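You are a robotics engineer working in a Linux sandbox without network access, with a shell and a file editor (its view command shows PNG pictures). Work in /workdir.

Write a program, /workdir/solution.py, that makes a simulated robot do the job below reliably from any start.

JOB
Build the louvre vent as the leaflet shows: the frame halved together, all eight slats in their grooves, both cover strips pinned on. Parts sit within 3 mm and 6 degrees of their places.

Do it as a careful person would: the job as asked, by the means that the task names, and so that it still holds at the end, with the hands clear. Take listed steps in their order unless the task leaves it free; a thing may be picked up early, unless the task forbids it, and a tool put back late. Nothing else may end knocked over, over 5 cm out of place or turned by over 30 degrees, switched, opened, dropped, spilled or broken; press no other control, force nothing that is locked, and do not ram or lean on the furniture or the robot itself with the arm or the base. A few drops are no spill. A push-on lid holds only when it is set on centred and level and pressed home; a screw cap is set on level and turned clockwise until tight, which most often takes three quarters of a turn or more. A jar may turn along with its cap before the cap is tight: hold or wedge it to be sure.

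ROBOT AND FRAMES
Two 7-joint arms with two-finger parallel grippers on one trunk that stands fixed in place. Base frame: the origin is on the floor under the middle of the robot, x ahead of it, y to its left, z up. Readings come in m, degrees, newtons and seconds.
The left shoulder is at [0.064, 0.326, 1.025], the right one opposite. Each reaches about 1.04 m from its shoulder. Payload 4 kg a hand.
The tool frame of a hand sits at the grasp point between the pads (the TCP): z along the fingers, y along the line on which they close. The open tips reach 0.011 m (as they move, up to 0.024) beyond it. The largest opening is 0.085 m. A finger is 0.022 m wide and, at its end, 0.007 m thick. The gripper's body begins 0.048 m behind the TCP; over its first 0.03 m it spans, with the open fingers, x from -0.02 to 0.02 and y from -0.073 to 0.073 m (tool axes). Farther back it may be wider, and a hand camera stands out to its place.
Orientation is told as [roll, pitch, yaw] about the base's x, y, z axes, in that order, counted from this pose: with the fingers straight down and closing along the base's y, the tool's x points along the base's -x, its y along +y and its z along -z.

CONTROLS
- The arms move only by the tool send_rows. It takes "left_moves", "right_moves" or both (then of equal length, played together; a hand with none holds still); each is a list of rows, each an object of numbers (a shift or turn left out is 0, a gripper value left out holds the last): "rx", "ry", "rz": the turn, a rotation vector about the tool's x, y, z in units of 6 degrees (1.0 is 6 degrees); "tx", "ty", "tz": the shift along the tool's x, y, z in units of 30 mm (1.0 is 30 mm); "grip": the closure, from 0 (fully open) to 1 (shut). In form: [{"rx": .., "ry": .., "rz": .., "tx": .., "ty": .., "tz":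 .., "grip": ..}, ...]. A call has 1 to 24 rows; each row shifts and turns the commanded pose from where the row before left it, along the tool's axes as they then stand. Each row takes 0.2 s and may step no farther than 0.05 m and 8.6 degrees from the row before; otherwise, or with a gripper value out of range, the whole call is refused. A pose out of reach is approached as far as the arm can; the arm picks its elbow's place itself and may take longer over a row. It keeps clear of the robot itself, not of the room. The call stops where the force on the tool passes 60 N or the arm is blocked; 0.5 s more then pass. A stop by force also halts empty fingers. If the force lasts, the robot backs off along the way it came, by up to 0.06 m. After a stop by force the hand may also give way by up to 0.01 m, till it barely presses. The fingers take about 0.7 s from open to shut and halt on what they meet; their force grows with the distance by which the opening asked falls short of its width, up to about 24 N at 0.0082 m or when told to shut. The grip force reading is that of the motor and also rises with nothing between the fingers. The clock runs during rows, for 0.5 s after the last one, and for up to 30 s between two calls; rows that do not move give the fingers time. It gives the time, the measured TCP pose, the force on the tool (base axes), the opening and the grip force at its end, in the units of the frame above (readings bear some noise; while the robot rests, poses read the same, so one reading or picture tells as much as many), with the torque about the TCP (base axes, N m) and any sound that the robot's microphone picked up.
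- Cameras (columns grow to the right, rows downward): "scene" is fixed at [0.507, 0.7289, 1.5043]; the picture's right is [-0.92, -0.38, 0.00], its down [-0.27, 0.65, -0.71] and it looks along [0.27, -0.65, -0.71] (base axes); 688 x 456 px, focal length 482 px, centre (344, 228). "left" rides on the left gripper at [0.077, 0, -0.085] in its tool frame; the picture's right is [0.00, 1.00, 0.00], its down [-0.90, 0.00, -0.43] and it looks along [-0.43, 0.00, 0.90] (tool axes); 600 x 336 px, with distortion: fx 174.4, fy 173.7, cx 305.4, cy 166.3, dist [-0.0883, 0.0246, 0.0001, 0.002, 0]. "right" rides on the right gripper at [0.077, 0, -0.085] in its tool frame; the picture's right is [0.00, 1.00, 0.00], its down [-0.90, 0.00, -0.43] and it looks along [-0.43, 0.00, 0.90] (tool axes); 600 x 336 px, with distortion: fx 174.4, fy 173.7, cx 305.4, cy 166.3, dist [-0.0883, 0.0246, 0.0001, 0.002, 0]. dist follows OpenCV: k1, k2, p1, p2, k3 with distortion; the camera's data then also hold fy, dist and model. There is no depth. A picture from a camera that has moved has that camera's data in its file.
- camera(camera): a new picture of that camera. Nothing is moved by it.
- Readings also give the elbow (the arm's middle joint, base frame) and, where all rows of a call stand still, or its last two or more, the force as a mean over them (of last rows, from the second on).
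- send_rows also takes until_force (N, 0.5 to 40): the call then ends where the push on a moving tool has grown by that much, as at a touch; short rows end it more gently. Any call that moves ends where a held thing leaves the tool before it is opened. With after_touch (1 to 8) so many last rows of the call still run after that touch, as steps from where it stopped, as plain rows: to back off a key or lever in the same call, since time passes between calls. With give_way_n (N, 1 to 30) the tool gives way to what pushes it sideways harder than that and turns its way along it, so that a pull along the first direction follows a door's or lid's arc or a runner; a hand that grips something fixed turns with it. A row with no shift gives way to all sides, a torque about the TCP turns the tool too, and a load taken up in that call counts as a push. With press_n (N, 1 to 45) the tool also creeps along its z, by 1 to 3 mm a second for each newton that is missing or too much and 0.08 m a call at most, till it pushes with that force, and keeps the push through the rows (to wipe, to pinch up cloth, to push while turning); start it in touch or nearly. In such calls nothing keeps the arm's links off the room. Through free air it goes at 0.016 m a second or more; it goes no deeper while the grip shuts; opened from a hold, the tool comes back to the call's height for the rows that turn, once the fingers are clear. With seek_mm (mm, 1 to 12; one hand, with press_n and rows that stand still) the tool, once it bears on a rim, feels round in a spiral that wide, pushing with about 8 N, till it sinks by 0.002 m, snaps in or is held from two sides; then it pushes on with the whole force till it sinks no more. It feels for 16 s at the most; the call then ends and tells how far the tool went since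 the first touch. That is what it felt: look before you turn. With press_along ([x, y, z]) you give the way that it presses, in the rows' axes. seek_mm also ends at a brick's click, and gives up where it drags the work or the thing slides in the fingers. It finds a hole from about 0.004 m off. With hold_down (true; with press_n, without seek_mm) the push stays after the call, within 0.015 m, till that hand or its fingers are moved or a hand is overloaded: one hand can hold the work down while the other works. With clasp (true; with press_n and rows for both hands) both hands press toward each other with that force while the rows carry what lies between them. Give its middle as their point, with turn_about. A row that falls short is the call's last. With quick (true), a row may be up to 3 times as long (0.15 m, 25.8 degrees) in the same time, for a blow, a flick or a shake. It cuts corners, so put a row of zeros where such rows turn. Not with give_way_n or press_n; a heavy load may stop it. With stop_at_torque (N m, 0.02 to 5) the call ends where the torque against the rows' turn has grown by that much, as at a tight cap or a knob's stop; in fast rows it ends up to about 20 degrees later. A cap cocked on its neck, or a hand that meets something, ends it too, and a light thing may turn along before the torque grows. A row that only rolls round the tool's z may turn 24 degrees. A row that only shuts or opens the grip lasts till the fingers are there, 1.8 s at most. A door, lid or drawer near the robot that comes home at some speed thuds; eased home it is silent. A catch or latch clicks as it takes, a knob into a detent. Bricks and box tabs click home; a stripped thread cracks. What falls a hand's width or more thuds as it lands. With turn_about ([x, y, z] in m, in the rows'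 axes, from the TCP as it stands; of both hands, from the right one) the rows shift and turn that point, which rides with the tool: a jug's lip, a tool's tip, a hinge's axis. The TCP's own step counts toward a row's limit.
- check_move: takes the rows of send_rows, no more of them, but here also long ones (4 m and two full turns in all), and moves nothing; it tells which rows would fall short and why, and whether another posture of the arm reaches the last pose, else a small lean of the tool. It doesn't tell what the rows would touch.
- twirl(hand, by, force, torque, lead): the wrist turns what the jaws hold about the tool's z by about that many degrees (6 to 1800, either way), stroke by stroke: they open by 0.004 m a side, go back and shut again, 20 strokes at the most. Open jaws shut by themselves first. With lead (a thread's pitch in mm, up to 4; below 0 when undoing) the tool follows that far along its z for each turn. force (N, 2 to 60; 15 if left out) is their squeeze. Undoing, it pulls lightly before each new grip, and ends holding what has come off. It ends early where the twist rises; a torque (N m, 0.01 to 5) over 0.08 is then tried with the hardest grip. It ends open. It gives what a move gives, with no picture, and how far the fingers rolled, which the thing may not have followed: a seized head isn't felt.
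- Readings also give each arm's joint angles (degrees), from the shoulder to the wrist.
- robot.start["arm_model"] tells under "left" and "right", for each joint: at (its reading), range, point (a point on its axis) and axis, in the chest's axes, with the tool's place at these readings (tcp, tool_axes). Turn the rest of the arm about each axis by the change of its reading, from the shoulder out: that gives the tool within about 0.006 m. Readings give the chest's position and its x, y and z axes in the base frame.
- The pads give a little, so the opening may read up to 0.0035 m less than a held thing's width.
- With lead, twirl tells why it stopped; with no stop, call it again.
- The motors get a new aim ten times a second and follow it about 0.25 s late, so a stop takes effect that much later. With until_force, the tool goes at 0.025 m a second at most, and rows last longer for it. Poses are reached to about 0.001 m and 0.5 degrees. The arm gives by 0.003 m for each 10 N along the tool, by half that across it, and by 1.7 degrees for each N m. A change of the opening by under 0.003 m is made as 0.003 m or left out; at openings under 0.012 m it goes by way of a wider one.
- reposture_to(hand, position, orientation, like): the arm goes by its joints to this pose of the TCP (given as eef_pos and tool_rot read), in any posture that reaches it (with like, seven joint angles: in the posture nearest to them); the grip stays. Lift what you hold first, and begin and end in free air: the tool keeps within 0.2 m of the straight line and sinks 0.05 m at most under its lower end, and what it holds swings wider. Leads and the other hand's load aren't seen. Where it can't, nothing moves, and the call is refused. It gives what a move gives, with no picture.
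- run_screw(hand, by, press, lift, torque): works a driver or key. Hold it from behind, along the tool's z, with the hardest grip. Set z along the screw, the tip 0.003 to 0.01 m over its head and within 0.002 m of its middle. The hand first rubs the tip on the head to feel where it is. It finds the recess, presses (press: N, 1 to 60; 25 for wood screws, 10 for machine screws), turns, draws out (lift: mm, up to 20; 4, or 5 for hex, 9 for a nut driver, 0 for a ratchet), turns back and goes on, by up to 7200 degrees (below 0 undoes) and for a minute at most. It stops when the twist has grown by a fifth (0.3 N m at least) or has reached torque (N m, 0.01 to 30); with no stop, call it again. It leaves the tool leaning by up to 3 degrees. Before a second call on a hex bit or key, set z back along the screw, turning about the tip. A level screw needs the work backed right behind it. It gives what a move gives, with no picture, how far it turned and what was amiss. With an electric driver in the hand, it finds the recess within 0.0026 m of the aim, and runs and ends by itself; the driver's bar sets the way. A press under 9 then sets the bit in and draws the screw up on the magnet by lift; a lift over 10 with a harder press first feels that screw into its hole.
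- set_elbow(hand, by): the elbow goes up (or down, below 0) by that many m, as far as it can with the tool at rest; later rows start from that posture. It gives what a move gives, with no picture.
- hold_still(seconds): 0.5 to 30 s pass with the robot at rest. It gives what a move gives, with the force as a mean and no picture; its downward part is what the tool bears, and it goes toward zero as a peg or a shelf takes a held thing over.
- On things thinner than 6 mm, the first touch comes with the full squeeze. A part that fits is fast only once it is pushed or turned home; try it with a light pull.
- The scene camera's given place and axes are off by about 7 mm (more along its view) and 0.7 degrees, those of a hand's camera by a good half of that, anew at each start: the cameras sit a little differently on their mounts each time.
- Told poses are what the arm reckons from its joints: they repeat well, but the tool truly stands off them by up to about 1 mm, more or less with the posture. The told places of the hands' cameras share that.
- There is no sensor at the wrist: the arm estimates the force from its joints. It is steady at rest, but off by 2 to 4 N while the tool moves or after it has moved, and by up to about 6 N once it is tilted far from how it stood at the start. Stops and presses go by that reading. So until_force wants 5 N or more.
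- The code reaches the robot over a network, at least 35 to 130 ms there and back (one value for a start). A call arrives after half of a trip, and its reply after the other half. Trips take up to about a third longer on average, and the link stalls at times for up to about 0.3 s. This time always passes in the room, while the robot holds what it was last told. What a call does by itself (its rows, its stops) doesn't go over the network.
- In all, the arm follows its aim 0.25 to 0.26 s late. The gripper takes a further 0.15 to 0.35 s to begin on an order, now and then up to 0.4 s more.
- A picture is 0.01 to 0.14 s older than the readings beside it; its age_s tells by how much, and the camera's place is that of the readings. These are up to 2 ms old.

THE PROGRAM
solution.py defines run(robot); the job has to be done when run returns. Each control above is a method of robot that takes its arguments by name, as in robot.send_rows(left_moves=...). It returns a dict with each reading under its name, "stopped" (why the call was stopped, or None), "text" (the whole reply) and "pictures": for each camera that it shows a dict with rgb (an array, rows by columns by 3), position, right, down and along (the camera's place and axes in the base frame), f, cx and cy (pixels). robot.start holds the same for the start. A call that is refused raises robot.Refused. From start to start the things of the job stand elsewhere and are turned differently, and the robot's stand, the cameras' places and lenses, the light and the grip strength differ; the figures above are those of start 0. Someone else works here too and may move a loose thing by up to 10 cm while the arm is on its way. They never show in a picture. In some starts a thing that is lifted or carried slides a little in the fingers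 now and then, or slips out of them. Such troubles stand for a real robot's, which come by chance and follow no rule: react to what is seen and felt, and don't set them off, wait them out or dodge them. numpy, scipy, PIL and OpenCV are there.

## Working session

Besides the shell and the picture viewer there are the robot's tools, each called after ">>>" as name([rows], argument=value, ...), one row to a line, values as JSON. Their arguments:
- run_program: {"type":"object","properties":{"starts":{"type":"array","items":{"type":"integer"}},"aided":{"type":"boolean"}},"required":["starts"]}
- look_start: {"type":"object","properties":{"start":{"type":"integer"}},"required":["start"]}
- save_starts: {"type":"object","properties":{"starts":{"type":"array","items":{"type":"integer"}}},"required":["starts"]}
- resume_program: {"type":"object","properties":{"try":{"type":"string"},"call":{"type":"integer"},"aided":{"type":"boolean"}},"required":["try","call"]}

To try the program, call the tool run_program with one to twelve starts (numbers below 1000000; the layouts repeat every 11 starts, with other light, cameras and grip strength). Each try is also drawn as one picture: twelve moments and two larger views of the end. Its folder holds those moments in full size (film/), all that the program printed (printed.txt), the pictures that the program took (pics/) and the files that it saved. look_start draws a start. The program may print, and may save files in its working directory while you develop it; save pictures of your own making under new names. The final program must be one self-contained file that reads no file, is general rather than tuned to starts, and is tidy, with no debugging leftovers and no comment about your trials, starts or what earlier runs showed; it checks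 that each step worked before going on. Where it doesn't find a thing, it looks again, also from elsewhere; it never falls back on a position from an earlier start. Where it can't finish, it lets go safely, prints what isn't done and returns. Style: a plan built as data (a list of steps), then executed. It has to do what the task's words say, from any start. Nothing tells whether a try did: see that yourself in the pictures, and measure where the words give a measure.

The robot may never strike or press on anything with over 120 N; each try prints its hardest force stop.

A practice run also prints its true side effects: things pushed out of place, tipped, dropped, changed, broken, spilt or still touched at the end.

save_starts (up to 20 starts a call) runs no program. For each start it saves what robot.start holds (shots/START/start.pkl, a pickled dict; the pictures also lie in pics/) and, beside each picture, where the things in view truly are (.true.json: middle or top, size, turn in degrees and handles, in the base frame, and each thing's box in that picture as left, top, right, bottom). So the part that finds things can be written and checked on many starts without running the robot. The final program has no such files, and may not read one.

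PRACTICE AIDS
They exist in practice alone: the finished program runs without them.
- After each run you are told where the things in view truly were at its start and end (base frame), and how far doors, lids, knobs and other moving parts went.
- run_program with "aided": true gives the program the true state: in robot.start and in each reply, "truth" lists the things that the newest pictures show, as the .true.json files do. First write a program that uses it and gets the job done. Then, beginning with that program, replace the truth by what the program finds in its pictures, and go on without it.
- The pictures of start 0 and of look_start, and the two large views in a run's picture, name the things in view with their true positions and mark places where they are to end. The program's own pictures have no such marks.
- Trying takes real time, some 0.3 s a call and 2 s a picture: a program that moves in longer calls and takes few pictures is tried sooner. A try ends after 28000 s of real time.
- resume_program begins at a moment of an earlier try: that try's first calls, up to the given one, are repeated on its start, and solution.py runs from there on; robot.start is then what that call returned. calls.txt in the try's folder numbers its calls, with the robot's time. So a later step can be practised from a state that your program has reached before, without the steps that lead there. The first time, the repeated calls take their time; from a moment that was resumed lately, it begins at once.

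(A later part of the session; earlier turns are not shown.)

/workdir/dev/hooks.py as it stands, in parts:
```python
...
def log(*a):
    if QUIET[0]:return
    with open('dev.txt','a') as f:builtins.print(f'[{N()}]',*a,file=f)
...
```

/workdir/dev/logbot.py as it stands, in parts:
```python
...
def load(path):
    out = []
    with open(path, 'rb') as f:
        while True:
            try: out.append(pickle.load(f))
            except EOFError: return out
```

```bash
cd /workdir && cat src/d_vision.py; cat fits.py; ls runs/041_start45 | head -20
```

```text
# ---------------------------------------------------------------- seeing

def finger_reach(width):
    """How far the finger tips stand beyond the tool's origin at an opening."""
    return 57.15 * np.sqrt(1 - (width / 114.3 - 0.103) ** 2) - 32.85


def gripper_outline(width):
    """The gripper as convex pieces, each a list of corners in the tool's axes."""
    pad, tip = width / 2, finger_reach(width)
    pieces = [(11, [(pad, tip), (pad + 7, tip), (pad + 7, tip - 38), (pad, tip - 38)]),
              (7, [(pad, tip - 7), (pad + 14, tip - 7), (pad + 14, tip - 50), (pad, tip - 50)]),
              (19, [(pad + 1, tip - 41), (pad + 14, tip - 41), (20, -80), (6, -80)]),
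              (14, [(pad + 8, tip - 43), (pad + 30, tip - 43), (72, -88), (20, -88)]),
              (19, [(0, -54), (22, -60), (45, -85), (0, -90)])]
    return [[(x, side * y, z) for x in (-half, half) for y, z in corners] for half, corners in pieces for side in (-1, 1)]


class View:
    """A picture from a hand's camera."""

    def __init__(self, hand, picture):
        self.hand, self.tool, self.lens = hand, hand.pose, picture
        self.held = [Part('', hand.load.shape, hand.load.pose)] if hand.load else []
        self.image = cv2.GaussianBlur(picture['rgb'].astype(np.float32), (0, 0), 0.6)
        self.told = shift(*hand.pose[:3, 3])
        self.told[:3, :3] = camera_axes(picture)
        self.warp = np.eye(4)  # from the table's coordinates to those that the arm reckons in here
        self.free = np.full(self.image.shape[:2], 255, np.uint8)
        for piece in gripper_outline(hand.width):
            points = [np.add(a, b) / 2 for a, b in itertools.combinations_with_replacement(piece, 2)]
            pixels = self.project(carry(inv(self.camera) @ self.tool, points))
            cv2.fillConvexPoly(self.free, cv2.convexHull(pixels.astype(np.int32)), 0)
        self.free = cv2.erode(self.free, np.ones((2 * hand.margin + 1,) * 2, np.uint8))
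        self.free = cv2.erode(self.free, np.ones((7, 7), np.uint8), borderValue=0)

    @property
    def camera(self):
        return self.told @ self.hand.eye

    def project(self, points):
        k1, k2, p1, p2, k3 = self.lens['dist']
        depth = np.maximum(points[..., 2], 0.35 * norm(points, axis=-1))
        x, y = points[..., 0] / depth, points[..., 1] / depth
        r = x * x + y * y
        scale = 1 + r * (k1 + r * (k2 + r * k3))
        return np.stack([self.lens['f'] * (x * scale + 2 * p1 * x * y + p2 * (r + 2 * x * x)) + self.lens['cx'],
                         self.lens['fy'] * (y * scale + p1 * (r + 2 * y * y) + 2 * p2 * x * y) + self.lens['cy']], -1)

    def shows(self, pixels):
        return sample(self.free, pixels) == 255


def camera_axes(picture):
    return Rotation.from_matrix(np.array([picture['right'], picture['down'], picture['along']]).T).as_matrix()


def sample(image, pixels):
    grid = np.atleast_2d(pixels[..., 0]).astype(np.float32), np.atleast_2d(pixels[..., 1]).astype(np.float32)
    return cv2.remap(image, *grid, cv2.INTER_LINEAR).reshape(pixels.shape[:-1] + image.shape[2:])


def placed(view, part):
    """The part's pose as the view's arm reckons it."""
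    return part.pose if part is view.hand.load else view.warp @ part.pose


def shown_edges(view, part):
    return part.shape.held_edges if part is view.hand.load else part.shape.edges


def hidden(view, points, parts):
    """Which of the points lie behind one of the parts."""
    covered = np.zeros(len(points), bool)
    for part in parts:
        into = inv(placed(view, part))
        start = carry(into, points)
        way = carry(into, view.camera[:3, 3]) - start + 1e-9
        for low, high in part.shape.boxes:
            a, b = (low + 0.5 - start) / way, (high - 0.5 - start) / way
            covered |= np.maximum(np.minimum(a, b).max(1), 0) < np.minimum(np.maximum(a, b).min(1), 1)
    return covered


COARSEST = 0.33  # pixels to a mm; where a face shows smaller than this, its edges run together


class Match:
    """The edges of a part that a view should show, and where the picture has them."""

    def __init__(self, view, part, parts, reach):
        self.view, self.part = view, part
        edges, pose = shown_edges(view, part), placed(view, part)
        to_camera = inv(view.camera) @ pose
        points = carry(to_camera, edges[:, 0])
        pixels = view.project(points)
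        along, inward = (view.project(points + edges[:, k] @ to_camera[:3, :3].T) - pixels for k in (1, 2))
        length, signed = norm(along, axis=1) + 1e-9, edges[:, 2].any(1)
        along /= length[:, None]
        normal = along[:, ::-1] * (1, -1)
        breadth = np.where(signed, (normal * inward).sum(1), 1)
        keep = view.shows(pixels) & (norm(points, axis=1) < 420) & (np.minimum(length, abs(breadth)) > COARSEST)
        keep[keep] = ~hidden(view, carry(pose, edges[keep, 0]), parts)
        self.edges, self.signed, pixels, along = edges[keep], signed[keep], pixels[keep], along[keep]
        if not keep.any():
            return
        self.normal = (normal * np.sign(breadth)[:, None])[keep]
        steps = np.arange(-reach - 1.5, reach + 1.51, 0.5)
        spots = pixels[:, None] + steps[:, None] * self.normal[:, None]
        profile = np.mean([sample(view.image, spots + k * along[:, None]) for k in (-0.8, 0, 0.8)], 0)
        slope = profile[:, 4:] - profile[:, :-4]
        slope = np.where(self.signed[:, None], slope @ part.shape.colour, 0.6 * norm(slope, axis=2))
        steps, rows = steps[2:-2], np.arange(len(pixels))
        peaks = (slope[:, 1:-1] >= slope[:, :-2]) & (slope[:, 1:-1] > slope[:, 2:])
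        best = (peaks * slope[:, 1:-1] / (1 + (steps[1:-1] / reach) ** 2)).argmax(1)
        before, top, after = (slope[rows, best + k] for k in range(3))
        offset = steps[best + 1] + 0.25 * (before - after) / np.minimum(before - 2 * top + after, -1e-6)
        self.weight = peaks[rows, best] * np.clip(top / 10 - 0.5, 0, 1) * view.shows(spots[rows, best + 3])
        self.seen = pixels + np.clip(offset, -reach, reach)[:, None] * self.normal

    def misfit(self):
        """Pixel errors, the points in the camera's axes and how the errors grow as the points move."""
        points = carry(inv(self.view.camera) @ placed(self.view, self.part), self.edges[:, 0])
        error = lambda moved: ((self.view.project(moved) - self.seen) * self.normal).sum(1)
        errors = error(points)
        return errors, points, np.stack([error(points + 0.01 * step) - errors for step in np.eye(3)], 1) / 0.01


# How freely a pose may change in a fit: along X, Y and Z and about them.
UNKNOWN = (30, 30, 0.01, 0.01, 0.01, 10)
STANDING = (3, 3, 0.01, 0.01, 0.01, 1.5)
LAID = (1, 1, 0.01, 0.01, 0.01, 0.4)
RESTING = (0.5, 0.5, 0.01, 0.01, 0.01, 0.08)
STILL = (0.1, 0.1, 0.01, 0.01, 0.01, 0.03)
RACKING = (0.1, 0.6, 0.01, 0.01, 0.01, 0.03)
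JOINTED = (0.3, 0.4, 0.01, 0.01, 0.01, 0.3)
GROOVED = (1, 0.3, 3, 0.5, 2, 0.3)
IN_HAND = {SLAT: (0.01, 0.4, 4, 0.01, 0.01, 0.01), PIN: (3, 0.7, 0.3, 0.01, 0.01, 0.01)}  # little of these shows
WARP = (0.4, 0.4, 0.4, 0.1, 0.1, 0.1)
EYE = (5, 5, 5, 0.7, 0.7, 0.7)


def fit(views, loose, parts, reaches=(6, 4, 2.5, 2), calibrate=False):
    """Moves parts, views and, if asked, the cameras' mounts until the parts' edges lie on those in the pictures.

    loose maps each part to be fitted to its freedom; parts are all that may hide something.
    Returns for each loose part how many of its lengthwise and crosswise edge samples were found and were in view.
    """
    hands = list({view.hand: None for view in views}) if calibrate else []
    slots = {thing: slice(6 * i, 6 * i + 6) for i, thing in enumerate([*loose, *views, *hands])}
    spread = np.r_[np.ravel([*loose.values()] + [WARP] * len(views) + [EYE] * len(hands)), 0.3]
    total = np.zeros(len(spread))  # the last entry is how far bright faces bloom, in pixels
    for reach in reaches:
        matches = [Match(view, part, parts, reach) for view in views for part in loose if len(shown_edges(view, part))]
        matches = [match for match in matches if len(match.edges)]
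        blocks, errors, weights = [np.zeros((0, len(spread)))], [[]], [[]]
        for match in matches:
            view, part = match.view, match.part
            error, points, gradient = match.misfit()
            block = np.zeros((len(error), len(spread)))
            movers = [(thing, placed(view, thing), 1) for thing in (part, part.base) if thing in loose]
            movers += [(view.hand, view.camera, -1)] * calibrate
            movers += [(view, view.camera, 1)] * (part is not view.hand.load)
            for thing, frame, sign in movers:
                into = inv(frame) @ view.camera
                pull = sign * gradient @ into[:3, :3].T
                block[:, slots[thing]] = np.c_[pull, np.radians(np.cross(carry(into, points), pull))]
            block[:, -1] = -1.0 * match.signed
            blocks.append(block)
            errors.append(error + block[:, -1] * total[-1])
            weights.append(match.weight)
        jacobian, errors, weights = np.vstack(blocks), np.concatenate(errors), np.concatenate(weights)
        step = np.zeros(len(spread))
        for scale in reach * np.geomspace(0.6, 0.2, 8):
            trust = jacobian.T * weights / (1 + ((errors + jacobian @ step) / scale) ** 2) / max(0.5, scale) ** 2
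            step = -np.linalg.solve(trust @ jacobian + np.diag(spread ** -2.0), trust @ errors + total / spread ** 2)
        total += step
        for part in loose:
            move_with_riders(part, part.pose @ twist(step[slots[part]]), parts)
        for view in views:
            view.warp = view.camera @ twist(step[slots[view]]) @ inv(view.camera) @ view.warp
        for hand in hands:
            hand.eye = hand.eye @ twist(step[slots[hand]])
    tally = {part: np.zeros((2, 2)) for part in loose}
    for match in matches:
        good = (match.weight > 0.3) & (abs(match.misfit()[0]) < 1.0)
        lengthwise = abs(match.edges[:, 1, match.part.shape.size.argmax()]) > 0.75
        tally[match.part] += [[(good & group).sum(), group.sum()] for group in (lengthwise, ~lengthwise)]
    return tally


def confirmed(tally):
    (long_found, long_shown), (cross_found, cross_shown) = tally
    return long_found >= max(6, 0.6 * long_shown) and cross_found + 1 >= 0.45 * cross_shown


# ---------------------------------------------------------------- finding parts that stand upright

CELL = 2.0
AREA = (470, 1050, -600, 600)  # the part of the table that is searched: x from, x to, y from, y to


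def top_view(views, z):
    """The plane at height z in colours relative to the table's, and which cells of it were seen."""
    x, y = np.meshgrid(np.arange(*AREA[:2], CELL), np.arange(*AREA[2:], CELL), indexing='ij')
    plane = np.stack([x, y, np.full_like(x, z)], -1)
    total, weights = np.zeros((*x.shape, 3)), np.full(x.shape, 1e-12)
    for view in views:
        points = carry(inv(view.camera), plane)
        pixels = view.project(points)
        steep = (view.camera[2, 3] - z) / norm(points, axis=-1)
        weight = view.shows(pixels) * (steep > 0.45) * steep ** 8
        colours = sample(view.image, pixels)
        table = (weight > 0) & (x > 530) & (x < 830) & (abs(y) < 520)
        if table.any():
            total += weight[..., None] * colours / np.median(colours[table], 0)
            weights += weight
    return (total / weights[..., None]).astype(np.float32), (weights > 1e-9).astype(np.float32)


def find_bars(views, shape, z, row=(0,), headings=range(-45, 46, 3)):
    """Poses at which the shape's top, or a row of them side by side, shows at height z, the likeliest first."""
    colours, seen = top_view(views, z)
    soft = cv2.blur(colours, (3, 3))
    tinted = (soft[..., 0] > 1.09 * soft[..., 1]) == (shape.colour is RED)
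    layers = (colours @ shape.colour / shape.colour.sum()).astype(np.float32), seen, tinted.astype(np.float32)
    long = shape.size[:2].argmax()
    length, half = shape.size[long], shape.size[1 - long] / 2 / CELL
    spots = np.arange(-(length // 2 // CELL) - 12, length // 2 // CELL + 13) * CELL
    solid = np.any([(low[long] < spots) & (spots < high[long]) for low, high in shape.boxes if high[2] == shape.size[2]], 0)
    side = int(np.hypot(*seen.shape))
    along = lambda image, kernel: cv2.filter2D(image, -1, (kernel / kernel.sum())[:, None], borderType=cv2.BORDER_CONSTANT)
    best, best_heading = np.zeros(seen.shape, np.float32), np.zeros(seen.shape)
    for angle in headings:
        warp = cv2.getRotationMatrix2D((seen.shape[1] / 2, seen.shape[0] / 2), -angle - 90 * long, 1)
        warp[:, 2] += (side - seen.shape[1]) / 2, (side - seen.shape[0]) / 2
        image, known, tint = (cv2.blur(cv2.warpAffine(layer, warp, (side, side)), (3, 3)) for layer in layers)
        inner, outer = max(round(half - 3), 0), round(half + 3)
        rise = np.minimum(*(np.roll(image, way * inner, 1) - np.roll(image, way * outer, 1) for way in (-1, 1)))
        known = (cv2.blur(known, (2 * outer + 1, 1)) > 0.99).astype(np.float32)
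        bar = known * tint * np.tanh(np.maximum(rise, 0) / 0.3)
        score = along(bar, solid) / np.maximum(along(known, solid), 0.85) - 0.4 * along(bar, ~solid)
        score = np.mean([np.roll(score, round(offset / CELL), 1) for offset in row], 0)
        score = cv2.warpAffine(score, warp, seen.shape[::-1], flags=cv2.WARP_INVERSE_MAP | cv2.INTER_LINEAR)
        best_heading[score > best] = angle
        best = np.maximum(best, score)
    peaks = np.argwhere((best == cv2.dilate(best, np.ones((9, 9)))) & (best > 0.3))
    return [shift(AREA[0] + CELL * i, AREA[2] + CELL * j, z - shape.size[2]) @ turn('z', best_heading[i, j])
            for i, j in sorted(peaks, key=lambda peak: -best[tuple(peak)])]


def find_leaflet(views, z):
    """The leaflet's pose, or None if it isn't near; its paper is much brighter and bluer than the table."""
    colours, _ = top_view(views, z)
    paper = (colours[..., 2] > np.maximum(1.6, colours[..., 0])).astype(np.float32)
    grid = np.stack(np.meshgrid(*[CELL * np.arange(-110, 111)] * 2, 0, indexing='ij'), -1)[:, :, 0]
    best, pose = 0.4, None
    for angle in range(-30, 31, 2):
        behind, along, _ = np.moveaxis(carry(turn('z', -angle), grid), 2, 0)
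        foot = np.sign(behind) * (abs(behind) < 12) * (abs(along) < 210)
        _, score, _, (j, i) = cv2.minMaxLoc(cv2.filter2D(paper, -1, foot / (foot > 0).sum()))
        if score > best:
            best, pose = score, shift(AREA[0] + CELL * i, AREA[2] + CELL * j, z) @ turn('z', angle) @ shift(100)
    return pose


def table_edge(views, z):
    """The x at which the table begins in front of the robot; the floor and the table's trim are bluer than its top."""
    colours, seen = top_view(views, z)
    band = slice(int((-200 - AREA[2]) / CELL), int((200 - AREA[2]) / CELL))
    off = (colours[:70, band, 2] > 1.2 * colours[:70, band, 0]) | (seen[:70, band] == 0)
    return AREA[0] + CELL * (np.nonzero(np.r_[1, off.mean(1)] > 0.3)[0].max())
import sys,glob,cv2,numpy as np
run=sorted(glob.glob(f'/workdir/runs/{sys.argv[1]}*'))[-1]
ims=[];N=sys.argv[2:];cols=1 if len(N)==1 else 2 if len(N)<=4 else 3
for n in N:
    im=cv2.imread(f'{run}/fit{int(n):04d}.jpg')
    if cols==3:im=cv2.resize(im,(600,336),interpolation=cv2.INTER_AREA)
    cv2.putText(im,n,(5,20),0,.7,(0,255,255),2);ims.append(im)
while len(ims)%cols:ims.append(ims[0]*0)
cv2.imwrite('/workdir/v/a.png',np.vstack([np.hstack(ims[i:i+cols]) for i in range(0,len(ims),cols)]))
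calls.txt
case0127_80000.pkl
case0137_30000.pkl
case0159_80000.pkl
case0291_80000.pkl
case0301_30000.pkl
case0465_80000.pkl
case0485_250000.pkl
case0495_30000.pkl
case0505_80000.pkl
case0525_250000.pkl
case0535_30000.pkl
case0553_80000.pkl
case0573_250000.pkl
case0583_30000.pkl
case0593_80000.pkl
case0613_250000.pkl
case0623_30000.pkl
case0633_80000.pkl
case0653_250000.pkl
```

```bash
cd /workdir && cat src/b_parts.py; cat dev/hooks.py
```

```text
# ---------------------------------------------------------------- parts

HEIGHT = 44.0                   # of the frame
JOINT_X, JOINT_Y = 80.0, 140.0  # the four halving joints and pin holes
NOTCH = 20.6
HEAD = 16.0                     # of a pin, across
SLANT = 35.0
SLAT_ROW = 29.0 * (np.arange(8) - 3.5)
PIN_ROW = 38.0 * (np.arange(4) - 1.5)
MOUTH = -13.87                  # Y from a seated slat's middle to the middle of its groove's mouth
RACK_FLOOR, BLOCK_FLOOR = 7.5, 10.0
RED, YELLOW = np.array([1.0, -0.6, 0.0]), np.array([0.0, 1.0, -0.3])  # channel mixes that show each wood


def line(start, end, inward=(0, 0, 0), spacing=4.0):
    """Samples of an edge as rows of point, tangent and, where it rims a bright face, the way into that face."""
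    start, way = np.array(start, float), np.subtract(end, start)
    count = max(2, round(norm(way) / spacing))
    margin = min(2.5 / norm(way), 0.38)
    return [[start + share * way, way / norm(way), inward] for share in np.linspace(margin, 1 - margin, count)]


def outline(corners, z):
    """The rim of a top face whose corners are given anticlockwise."""
    samples = []
    for (x0, y0), (x1, y1) in zip(corners, corners[1:] + corners[:1]):
        length = np.hypot(x1 - x0, y1 - y0)
        samples += line((x0, y0, z), (x1, y1, z), ((y0 - y1) / length, (x1 - x0) / length, 0), min(6, length / 8 + 1.5))
    return samples


def rectangle(x, y0, y1):
    return [(-x, y0), (x, y0), (x, y1), (-x, y1)]


def butts(x, y, height):
    """The upright and the top edges of a bar's two end faces."""
    return [sample for end in (-x, x) for sample in line((end, -y, height), (end, y, height), spacing=y / 4)
            + line((end, -y, 0), (end, -y, height)) + line((end, y, 0), (end, y, height))]


def compass(count):
    angles = np.arange(count) * 2 * np.pi / count
    return np.c_[np.cos(angles), np.sin(angles), 0 * angles]


def hole(x, y, z, radius):
    return [[(x, y, z) + radius * out, np.cross(UP, out), out] for out in compass(12)]


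def box_skin(boxes):
    """Samples of the boxes' outer faces and edges: rows of point, two normals (alike on a face) and area or length."""
    rows = []
    for low, high in boxes:
        counts = np.maximum(np.round((high - low) / 10), 1)
        inner = [low[k] + (np.arange(counts[k]) + 0.5) * (high - low)[k] / counts[k] for k in range(3)]
        for signs in itertools.product((-1, 0, 1), repeat=3):
            normals = np.diag(signs)[np.nonzero(signs)]
            if len(normals) in (1, 2):
                size = np.prod(((high - low) / counts)[np.equal(signs, 0)])
                points = itertools.product(*[(inner[k], [high[k]], [low[k]])[sign] for k, sign in enumerate(signs)])
                rows += [[*point, *normals[0], *normals[-1], size] for point in points]
    rows = np.array(rows)
    point, a, b = rows[:, :3], rows[:, 3:6], rows[:, 6:9]
    inside = lambda spot: ((boxes[:, 0] < spot[:, None]) & (spot[:, None] < boxes[:, 1])).all(2).any(1)
    return rows[~inside(point + 0.2 * a - 0.1 * b) & ~inside(point + 0.2 * b - 0.1 * a)]


def round_skin(profile):
    """The same for a turned part with a profile of radii and heights. Its faces count for more, as they are small."""
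    rows, ways = [], compass(24)
    for start, end in zip(np.array(profile), np.array(profile[1:])):
        count = int(norm(end - start) / 6.5) + 1
        (rise, flare), length = (end - start)[::-1] / norm(end - start), norm(end - start) / count
        normals = rise * ways - flare * UP
        for (radius, z), index in itertools.product(np.linspace(start, end, 2 * count + 1)[1::2], range(0, 24, 2)):
            point = radius * ways[index] + z * UP
            rows.append([*point, *normals[index], *normals[index], 2 * length * radius])
            rows += [[*point, *normals[index - 1], *normals[index + 1], length]] * bool(rise)
    return np.array(rows)


def moved_skin(pose, skin):
    return np.c_[carry(pose, skin[:, :3]), skin[:, 3:6] @ pose[:3, :3].T, skin[:, 6:9] @ pose[:3, :3].T, skin[:, 9]]


class Shape:
    """What a part looks like; its origin is in the middle of its underside.

    tint is log(red / green) and log(green / blue), less the table's. flips names the axes about which half a turn
    leaves it the same. axes lies in its middle, with X along its length.
    """

    def __init__(self, size, colour, tint, edges=(), boxes=None, in_hand=(), flips='', skin=None, holes=()):
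        self.size, self.colour, self.tint, self.holes = np.array(size, float), colour, tint, holes
        self.edges, self.held_edges = np.reshape(edges, (-1, 3, 3)), np.reshape([*edges, *in_hand], (-1, 3, 3))
        bounds = self.size / 2 * [(-1, -1, 0), (1, 1, 2)]
        self.boxes, self.corners = np.array(boxes or [bounds], float), list(itertools.product(*bounds.T))
        self.hull = list(itertools.product(*(np.linspace(a, b, int((b - a) / 45) + 2) for a, b in bounds.T)))
        self.skin = box_skin(self.boxes) if skin is None else skin
        middle = shift(z=self.size[2] / 2)
        self.axes = middle @ (np.eye(4), turn('z', 90), turn('y', 90))[self.size.argmax()]
        self.flips = [np.eye(4)] + [middle @ turn(axis, 180) @ inv(middle) for axis in flips]


RED_WOOD, PALE_WOOD = (0.2, 0.135), (0.03, 0.17)


def side_shape(inner):
    """A side whose grooves open towards inner * X."""
    a, b = JOINT_Y - NOTCH / 2, JOINT_Y + NOTCH / 2
    mouth = 4.3 / np.cos(np.radians(SLANT))
    grooves = [corner for y in SLAT_ROW + MOUTH
               for corner in ((10, y - mouth), (3, y - mouth), (3, y + mouth), (10, y + mouth))]
    top = [(inner * x, y) for x, y in [(-10, -a), (10, -a)] + grooves + [(10, a), (-10, a)]][::inner]
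    edges = outline(top, HEIGHT) + outline(rectangle(10, b, 164), HEIGHT) + outline(rectangle(10, -164, -b), HEIGHT)
    spans = (-164, -b, 44), (-b, -a, 22), (-a, a, 44), (a, b, 22), (b, 164, 44)
    return Shape((20, 328, HEIGHT), RED, RED_WOOD, edges, [[(-10, y0, 0), (10, y1, z)] for y0, y1, z in spans])


def end_shape():
    a, b = JOINT_X - NOTCH / 2, JOINT_X + NOTCH / 2
    edges = outline(rectangle(104, -10, 10), HEIGHT) + hole(JOINT_X, 0, HEIGHT, 4.2) + hole(-JOINT_X, 0, HEIGHT, 4.2)
    spans = (-104, -b, 0), (-b, -a, 22), (-a, a, 0), (a, b, 22), (b, 104, 0)
    boxes = [[(x0, -10, z), (x1, 10, HEIGHT)] for x0, x1, z in spans]
    return Shape((208, 20, HEIGHT), RED, RED_WOOD, edges, boxes, butts(104, 10, HEIGHT), 'z',
                 holes=[(-JOINT_X, 0), (JOINT_X, 0)])


def pin_shape():
    """In the hand, which closes along its Y, the camera sees the shank's flanks and the rim of its tip."""
    flanks = [sample for side in (-3.6, 3.6) for sample in line((0, side, 1), (0, side, 18), spacing=2)]
    tip = [[2.6 * out, np.cross(UP, out), 0 * UP] for out in compass(24) if abs(out[0]) > 0.8]
    return Shape((16, 16, 38), YELLOW, (-0.04, 0.27), (), [[(-7, -7, 26), (7, 7, 38)], [(-3, -3, 0), (3, 3, 26)]],
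                 flanks + tip, skin=round_skin([(2.6, 0), (3.75, 3), (3.75, 26), (8, 26), (8, 34.5), (5, 38), (0, 38)]))


FAR_SIDE, NEAR_SIDE, END, PIN = side_shape(-1), side_shape(1), end_shape(), pin_shape()
STRIP = Shape((26, 328, 12), YELLOW, PALE_WOOD, outline(rectangle(13, -164, 164), 12)
              + hole(0, JOINT_Y, 12, 4.3) + hole(0, -JOINT_Y, 12, 4.3), flips='xyz', holes=[(0, -JOINT_Y), (0, JOINT_Y)])
SLAT = Shape((152, 8, 42), YELLOW, (-0.03, 0.17), outline(rectangle(76, -4, 4), 42), flips='xyz')
BLOCK = Shape((48, 152, 20), YELLOW, PALE_WOOD, outline(rectangle(24, -76, 76), 20), holes=[(0, y) for y in PIN_ROW])
RACK = Shape((96, 236, 22), RED, (0.12, 0.12), boxes=[[(-48, -118, 0), (48, 118, RACK_FLOOR)]] + [
    [(-48, max(y - 10, -118), 0), (48, min(y + 10, 118), 22)] for y in 29.0 * np.arange(-4, 5)])
FRAME = Shape((208, 328, HEIGHT), RED, RED_WOOD)
LEAFLET = Shape((200, 430, 270), None, (0, 0), boxes=[[(15 * k - 100, -215, 45 * k), (100, 215, 45 * k + 45)] for k in range(6)],
                skin=())  # it leans back from its foot
SEAT = shift(z=24.2) @ turn('x', SLANT) @ shift(z=-21)  # of a slat, from a bar that spans the sides at its middle


class Part:
    def __init__(self, name, shape, pose=None):
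        self.name, self.shape, self.pose = name, shape, pose
        self.base = None     # the part that it moves with
        self.astray = False  # it has to be searched for
        self.upset = False   # it was found lying so that the usual grasp won't do
        self.misses = 0      # how often it has missed its joint
        self.fumbles = 0     # how often the fingers have failed to catch it


def move_with_riders(base, pose, parts):
    for part in parts:
        if part.base is base:
            part.pose = pose @ inv(base.pose) @ part.pose
    base.pose = pose


def clearance(shape, pose, other):
    """The gap on the table between a shape at a pose and another part; below zero where they overlap."""
    grid = [np.linspace(-size / 2, size / 2, int(size / 10) + 2) for size in shape.size[:2]]
    points = carry(inv(other.pose) @ pose, list(itertools.product(*grid, [0])))
    outside = abs(points[:, :2]) - other.shape.size[:2] / 2
    return (norm(np.maximum(outside, 0), axis=1) + np.minimum(outside.max(1), 0)).min()


def gaps(points, parts, table):
    """How far each point is from the table and the parts, up to 10 mm; below zero inside them."""
    least = np.minimum(points[:, 2] - table, 10)
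    for part in parts:
        local = carry(inv(part.pose), points)
        near = (abs(local - part.shape.axes[:3, 3]) < part.shape.size / 2 + 10).all(1)
        if near.any():
            spots, boxes = local[near, None], part.shape.boxes
            gap = np.maximum(boxes[:, 0] - spots, spots - boxes[:, 1]).max(2).min(1)
            for centre in part.shape.holes:
                gap = np.maximum(gap, 4.5 - norm(local[near, :2] - centre, axis=1))
            least[near] = np.minimum(least[near], gap)
    return least


# ================================================================ development hooks
import sys, pickle, os, time, traceback, builtins
sys.path.insert(0,'/workdir/dev')
from logbot import LogBot
np.set_printoptions(precision=2,suppress=True,linewidth=200)
BOT=[None];JOB=[None];QUIET=[False]
SHAPES=dict(FAR_SIDE=FAR_SIDE,NEAR_SIDE=NEAR_SIDE,END=END,STRIP=STRIP,SLAT=SLAT,PIN=PIN,BLOCK=BLOCK,RACK=RACK,FRAME=FRAME,LEAFLET=LEAFLET)
def N():return BOT[0].n if BOT[0] else 0
def log(*a):
    if QUIET[0]:return
    with open('dev.txt','a') as f:builtins.print(f'[{N()}]',*a,file=f)
def print(*a):
    builtins.print(f'[{N()}]',*a);log('PRINT',*a)
def bright(view,scale=1.5):
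    im=(255*(view.lens['rgb']/255.)**.75).astype(np.uint8)[...,::-1];return cv2.resize(im,None,fx=scale,fy=scale,interpolation=cv2.INTER_CUBIC)
def dot(im,u,c,scale,r=9):cv2.circle(im,tuple(((u+.5)*scale*8-4).astype(int)),r,c,-1,cv2.LINE_AA,3)
def draw(view,parts,loose,scale=1.5,reach=2):
    im=bright(view,scale)
    c,_=cv2.findContours(cv2.resize(view.free,None,fx=scale,fy=scale,interpolation=0),cv2.RETR_LIST,cv2.CHAIN_APPROX_NONE);cv2.drawContours(im,c,-1,(255,128,0),1)
    for p in [p for p in loose if len(shown_edges(view,p))]:
        m=Match(view,p,parts,reach)
        if not len(m.edges):continue
        e,P,_=m.misfit()
        for u,w,ee in zip(view.project(P),m.weight,e):dot(im,u,(0,255,0) if w>.3 and abs(ee)<1 else (0,0,255),scale)
    return im[::-1,::-1].copy()
def overlay(v,shape,pose):
    im=bright(v,1);r=shape.skin;r=r[np.cross(r[:,3:6],r[:,6:9]).any(1)]
    for u in v.project(carry(inv(v.camera)@v.warp@pose,r[:,:3])):dot(im,u,(255,0,0),1,3 if shape is PIN else 8)
    return im[::-1,::-1]
KEY={FAR_SIDE:'far',NEAR_SIDE:'near',END:'vent end',STRIP:'strip',SLAT:'slat',PIN:'pin'}
def true_error(shape,pose,T=None):
    T=T or (getattr(BOT[0],'last',{}) or {}).get('truth') or []
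    c=(pose@shape.axes)[:3,3];E=[(np.array(t['centre'])*1000-c,t) for t in T if KEY.get(shape,'?') in t['name']]
    if not E:return ''
    e,t=min(E,key=lambda e:norm(e[0]));return f"TRUE {(e@pose[:3,:3]).round(1)}"+(f" BIG at {t['centre']} yaw {t['yaw']} tilt {t.get('tilt')}" if norm(e)>2.5 else '')
_fit=fit
def fit(views,loose,parts,*a,**k):
    before={p:p.pose for p in loose};tally=_fit(views,loose,parts,*a,**k)
    if QUIET[0]:return tally
    if len(views)<3:cv2.imwrite(f'fit{N():04d}.jpg',np.vstack([draw(v,parts,loose) for v in views]))
    v=views[-1];log('fit',v.hand.name,len(views),'warp',untwist(inv(v.camera)@v.warp@v.camera),a[:1])
    if len(views)>2:return tally
    for p in loose:
        held=p is v.hand.load
        log('      ',p.name,'HELD' if held else '',untwist(inv(before[p])@p.pose),tally[p].astype(int).tolist(),'' if confirmed(tally[p]) or p.shape is FRAME else 'missed',true_error(p.shape,inv(v.warp)@p.pose if held else p.pose))
    return tally
_search=search
def search(views,shape,known,table,spots,rng,upright=False):
    t=time.time();pose,share=_search(views,shape,known,table,spots,rng,upright)
    if QUIET[0]:return pose,share
    T=[t for v in views for t in getattr(v,'truth',None) or []]
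    if KEEP and shape in SHAPES.values():
        with open(f'case{N():04d}_{len(spots)}.pkl','wb') as f:Saver(f).dump((views,shape,known,table,spots[:2000].mean(0),spots[:2000].std(0),len(spots),upright,T))
    log('SEARCH',len(views),len(spots),'share %.2f'%share,(pose@shape.axes)[:3,3],'tilt %.0f'%tilt(pose),'%.0fs'%(time.time()-t),true_error(shape,pose,T))
    ims=[overlay(v,shape,pose) for v in views[-6:]];ims+=[ims[0]*0]*(len(ims)%2)
    cv2.imwrite(f'search{N():04d}_{int(t)%1000}.jpg',np.vstack([np.hstack(ims[i:i+2]) for i in range(0,len(ims),2)]));return pose,share
def traced(cls,name,show=lambda r:r):
    f=getattr(cls,name)
    def g(self,*a,**k):
        t=time.time();r=f(self,*a,**k);log(name.upper(),show(r),*(['%.0fs'%(time.time()-t)] if time.time()-t>5 else []));return r
    setattr(cls,name,g)
traced(Job,'note_grip',lambda r:'%.1f'%r);traced(Job,'press',lambda r:'%.1f'%r);traced(Job,'side_errors');traced(Job,'stands_ready');traced(Job,'sink',lambda r:r if r is None else r[:2,3]);traced(Job,'drag')
traced(Hand,'ease');traced(Hand,'rub');traced(Hand,'feel',lambda r:'%.1f'%r);traced(Hand,'can_follow');traced(Job,'seated')
traced(Job,'choose_pinch',lambda r:(r[0].name,round(r[1].merit,1),r[1].width,r[1].opening,untwist(r[1].approach@DOWN),untwist(r[1].hold@DOWN)))
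traced(Job,'choose_route',lambda r:r and [l.pose[:3,3].round() for l in r])
_view=Hand.view
def _v(self):
    v=_view(self);v.truth=BOT[0].last.get('truth');return v
Hand.view=_v
_move=Hand.move
def _logged(self,*goals,**kw):
    s=_move(self,*goals,**kw)
    log('  move',self.name,self.pose[:3,3].round(1),'err',(self.pose-self.warp@goals[-1])[:3,3],'F',self.force,'w %.1f'%self.width,'st %d'%self.stretch(self.pose),s or '')
    return s
Hand.move=_logged
DROPS={};KEEP=[]
_send=Hand.send
def _dropping(self,rows,**o):
    if self.load and DROPS.get(self.load.name) and len(rows)>5 and not o:
        share=DROPS[self.load.name].pop(0)
        if share is not None:
            k=max(2,int(len(rows)*share));rows=[dict(r) for r in rows[:k+1]];rows[k-2]['grip']=1-(self.width+12)/85
            self.robot.send_rows(**{f'{self.name}_moves':rows})
            self.read(self.robot.send_rows(**{f'{self.name}_moves':[{'grip':1}]}),anchor=True)
            log('INJECTED DROP',self.pose[:3,3].round());rows=[{'grip':1}]
    return _send(self,rows,**o)
Hand.send=_dropping
class Saver(pickle.Pickler):
    def persistent_id(s,o):
        if isinstance(o,Shape):return next(k for k,v in SHAPES.items() if v is o)
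        if o is BOT[0]:return 'BOT'
        if isinstance(o,type) and o.__name__ in('Job','Hand','Part','View'):return o.__name__
class Loader(pickle.Unpickler):
    def persistent_load(s,k):return BOT[0] if k=='BOT' else globals()[k]
def save(job,tag=''):
    with open(f'state{N():04d}.pkl','wb') as f:Saver(f).dump(job)
    log('====',tag)
def upgrade(job):
    if not hasattr(job,'leaflet'):job.leaflet=Part('leaflet',LEAFLET,shift(980,0,740));job.parts.append(job.leaflet)
    for p in job.parts:p.__dict__.setdefault('misses',0);p.__dict__.setdefault('fumbles',0)
    job.__dict__.setdefault('edge',518)
    return job
def begin(robot,path=None):
    BOT[0]=LogBot(robot)
    if not path:JOB[0]=Job(BOT[0]);return JOB[0]
    JOB[0]=upgrade(Loader(open(path,'rb')).load());BOT[0].n=int(path[-8:-4]);return JOB[0]
def saving(plan):
    def wrap(name,f):
        def g(job,*a):
            log('---- begin',name);f(job,*a);job.done.add(name);save(job,name)
        return g
    return [(name,wrap(name,f),*a) for name,f,*a in plan]
def verdict(job):
    """Compares the truth of the last pictures with the leaflet."""
    T={}
    for y in(-170,0):
        job.view_from(job.right,job.span(y)@shift(z=130)@stance(-90,-20))
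        for t in BOT[0].last.get('truth') or []:T[t['name'],tuple(t['centre'])]=t
    T=list(T.values());job.park(job.right)
    if not T:return
    F=job.near.pose@shift(80);want=[(FAR_SIDE,F@shift(80)),(NEAR_SIDE,F@shift(-80))]+[(END,F@shift(y=y)) for y in(-140,140)]+[(SLAT,F@shift(y=y)@SEAT) for y in SLAT_ROW]+[(STRIP,F@shift(x,0,44)) for x in(-80,80)]+[(PIN,F@shift(x,y,30)) for x in(-80,80) for y in(-140,140)]
    out=[]
    for sh,p in want:
        c=(p@sh.axes)[:3,3];d=[norm(np.array(t['centre'])*1000-c) for t in T if KEY[sh] in t['name']];out.append('%.1f'%min(d) if d and min(d)<25 else '?')
    print('VERDICT',' '.join(out))
def run_plan(robot,path=None,plan=PLAN,check=True):
    return go(begin(robot,path),plan,check)
def go(job,plan=PLAN,check=True):
    try:
        execute(job,saving(plan),(Trouble,BOT[0].Refused))
        if check and 'withdrawing' in job.done:verdict(job)
    except Exception:print(traceback.format_exc()[-1500:])
    return job
```

```bash
cd /workdir && ls runs/041_start45/fit0455* runs/041_start45/fit0398* ; python fits.py 041_start45 455
```

```text
runs/041_start45/fit0398.jpg
runs/041_start45/fit0455.jpg
```

View /workdir/v/a.png

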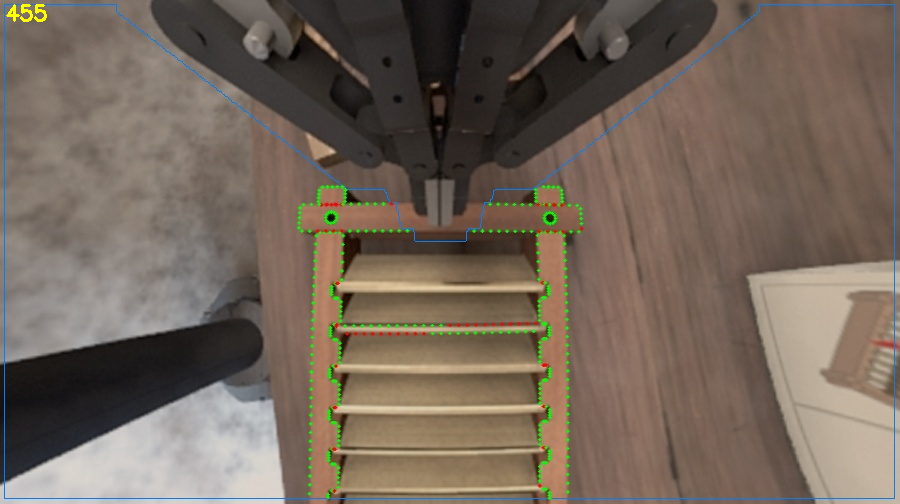

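```bash
cd /workdir && ls runs/041_start45/pics | sed -n '1,3p;$p'; ls runs/041_start45/pics | wc -l; grep -n camera runs/041_start45/calls.txt | awk -F: '{print NR": "$0}' | grep -E " (455|454|456|397|398)[ .:]" | head; sed -n 450,458p runs/041_start45/calls.txt
```

```text
000_left.json
000_left.png
000_right.json
801_left.png
490
68: 245:245 398.3 s camera
99: 398:398 664.7 s camera
118: 455:455 768.0 s camera
450 759.5 s send_rows
451 760.3 s send_rows
452 762.7 s send_rows
453 763.6 s send_rows
454 767.9 s send_rows
455 768.0 s camera
456 771.5 s send_rows
457 771.6 s camera
458 773.9 s send_rows
```

```bash
cd /workdir && ls runs/041_start45/pics | grep -E "^(455|397|396|398)"; python -c "
import cv2,numpy as np
a=cv2.imread('runs/041_start45/pics/455_left.png')[::-1,::-1][150:336,190:400]
b=cv2.imread('runs/041_start45/pics/398_right.png')[::-1,::-1][150:336,190:400]
im=np.hstack([a,b]);im=(255*(im/255.)**.75).astype(np.uint8)
cv2.imwrite('v/a.png',cv2.resize(im,None,fx=3.5,fy=3.5,interpolation=cv2.INTER_CUBIC))"
```

```text
397_left.json
397_left.png
455_right.json
455_right.png[ WARN:0@0.005] global loadsave.cpp:275 findDecoder imread_('runs/041_start45/pics/455_left.png'): can't open/read file: check file path/integrity
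Traceback (most recent call last):
  File "<string>", line 3, in <module>
    a=cv2.imread('runs/041_start45/pics/455_left.png')[::-1,::-1][150:336,190:400]
      ~~~~~~~~~~~~~~~~~~~~~~~~~~~~~~~~~~~~~~~~~~~~~~~~^^^^^^^^^^^
TypeError: 'NoneType' object is not subscriptable
```

View /workdir/v/a.png

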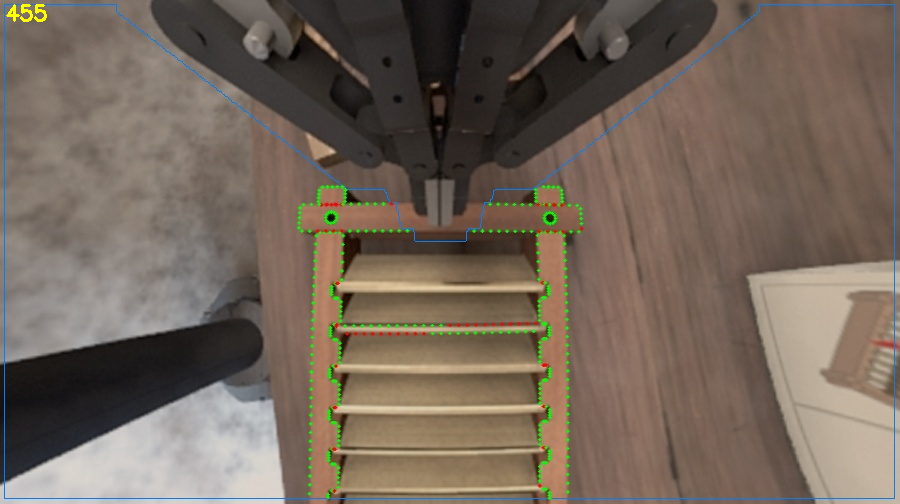

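```bash
cd /workdir && ls runs/041_start45/pics/*.png | sed -n '98,124p' | xargs -n1 basename | tr '\n' ' '; cat dev/logbot.py | head -40
```

```text
427_left.png 432_left.png 439_left.png 442_right.png 444_right.png 448_left.png 450_left.png 453_right.png 455_right.png 458_left.png 460_left.png 462_left.png 470_left.png 473_right.png 475_right.png 478_left.png 480_left.png 483_right.png 485_right.png 488_left.png 492_right.png 494_right.png 497_left.png 504_left.png 506_left.png 508_left.png 510_left.png """Development wrapper: records every call and reply."""
import pickle, time
class LogBot:
    def __init__(self, robot):
        self._r = robot; self.start = robot.start; self.Refused = robot.Refused
        self.f = open('log.pkl', 'wb'); pickle.dump(('start', {}, dict(robot.start)), self.f); self.n = 0
    def note(self, tag, data):
        pickle.dump(('note', tag, data), self.f); self.f.flush()
    def __getattr__(self, name):
        fn = getattr(self._r, name)
        def call(**kw):
            r = fn(**kw); self.n += 1; self.last = r; self.r_time = r.get("time_s", self.__dict__.get("r_time"))
            pickle.dump((name, kw, dict(r)), self.f); self.f.flush()
            return r
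        return call
def load(path):
    out = []
    with open(path, 'rb') as f:
        while True:
            try: out.append(pickle.load(f))
            except EOFError: return out
```

```bash
cd /workdir && python -c "
import cv2,numpy as np,sys
sys.path.insert(0,'dev')
from logbot import load
L=[e for e in load('runs/041_start45/log.pkl') if e[0] not in('note',)]
g=lambda n,h:L[n][2]['pictures'][h]['rgb'][::-1,::-1,::-1][150:336,190:400]
im=np.hstack([g(455,'left'),g(398,'right')]);im=(255*(im/255.)**.75).astype(np.uint8)
cv2.imwrite('v/a.png',cv2.resize(im,None,fx=3.5,fy=3.5,interpolation=cv2.INTER_CUBIC))"
```

```text
(no output)
```

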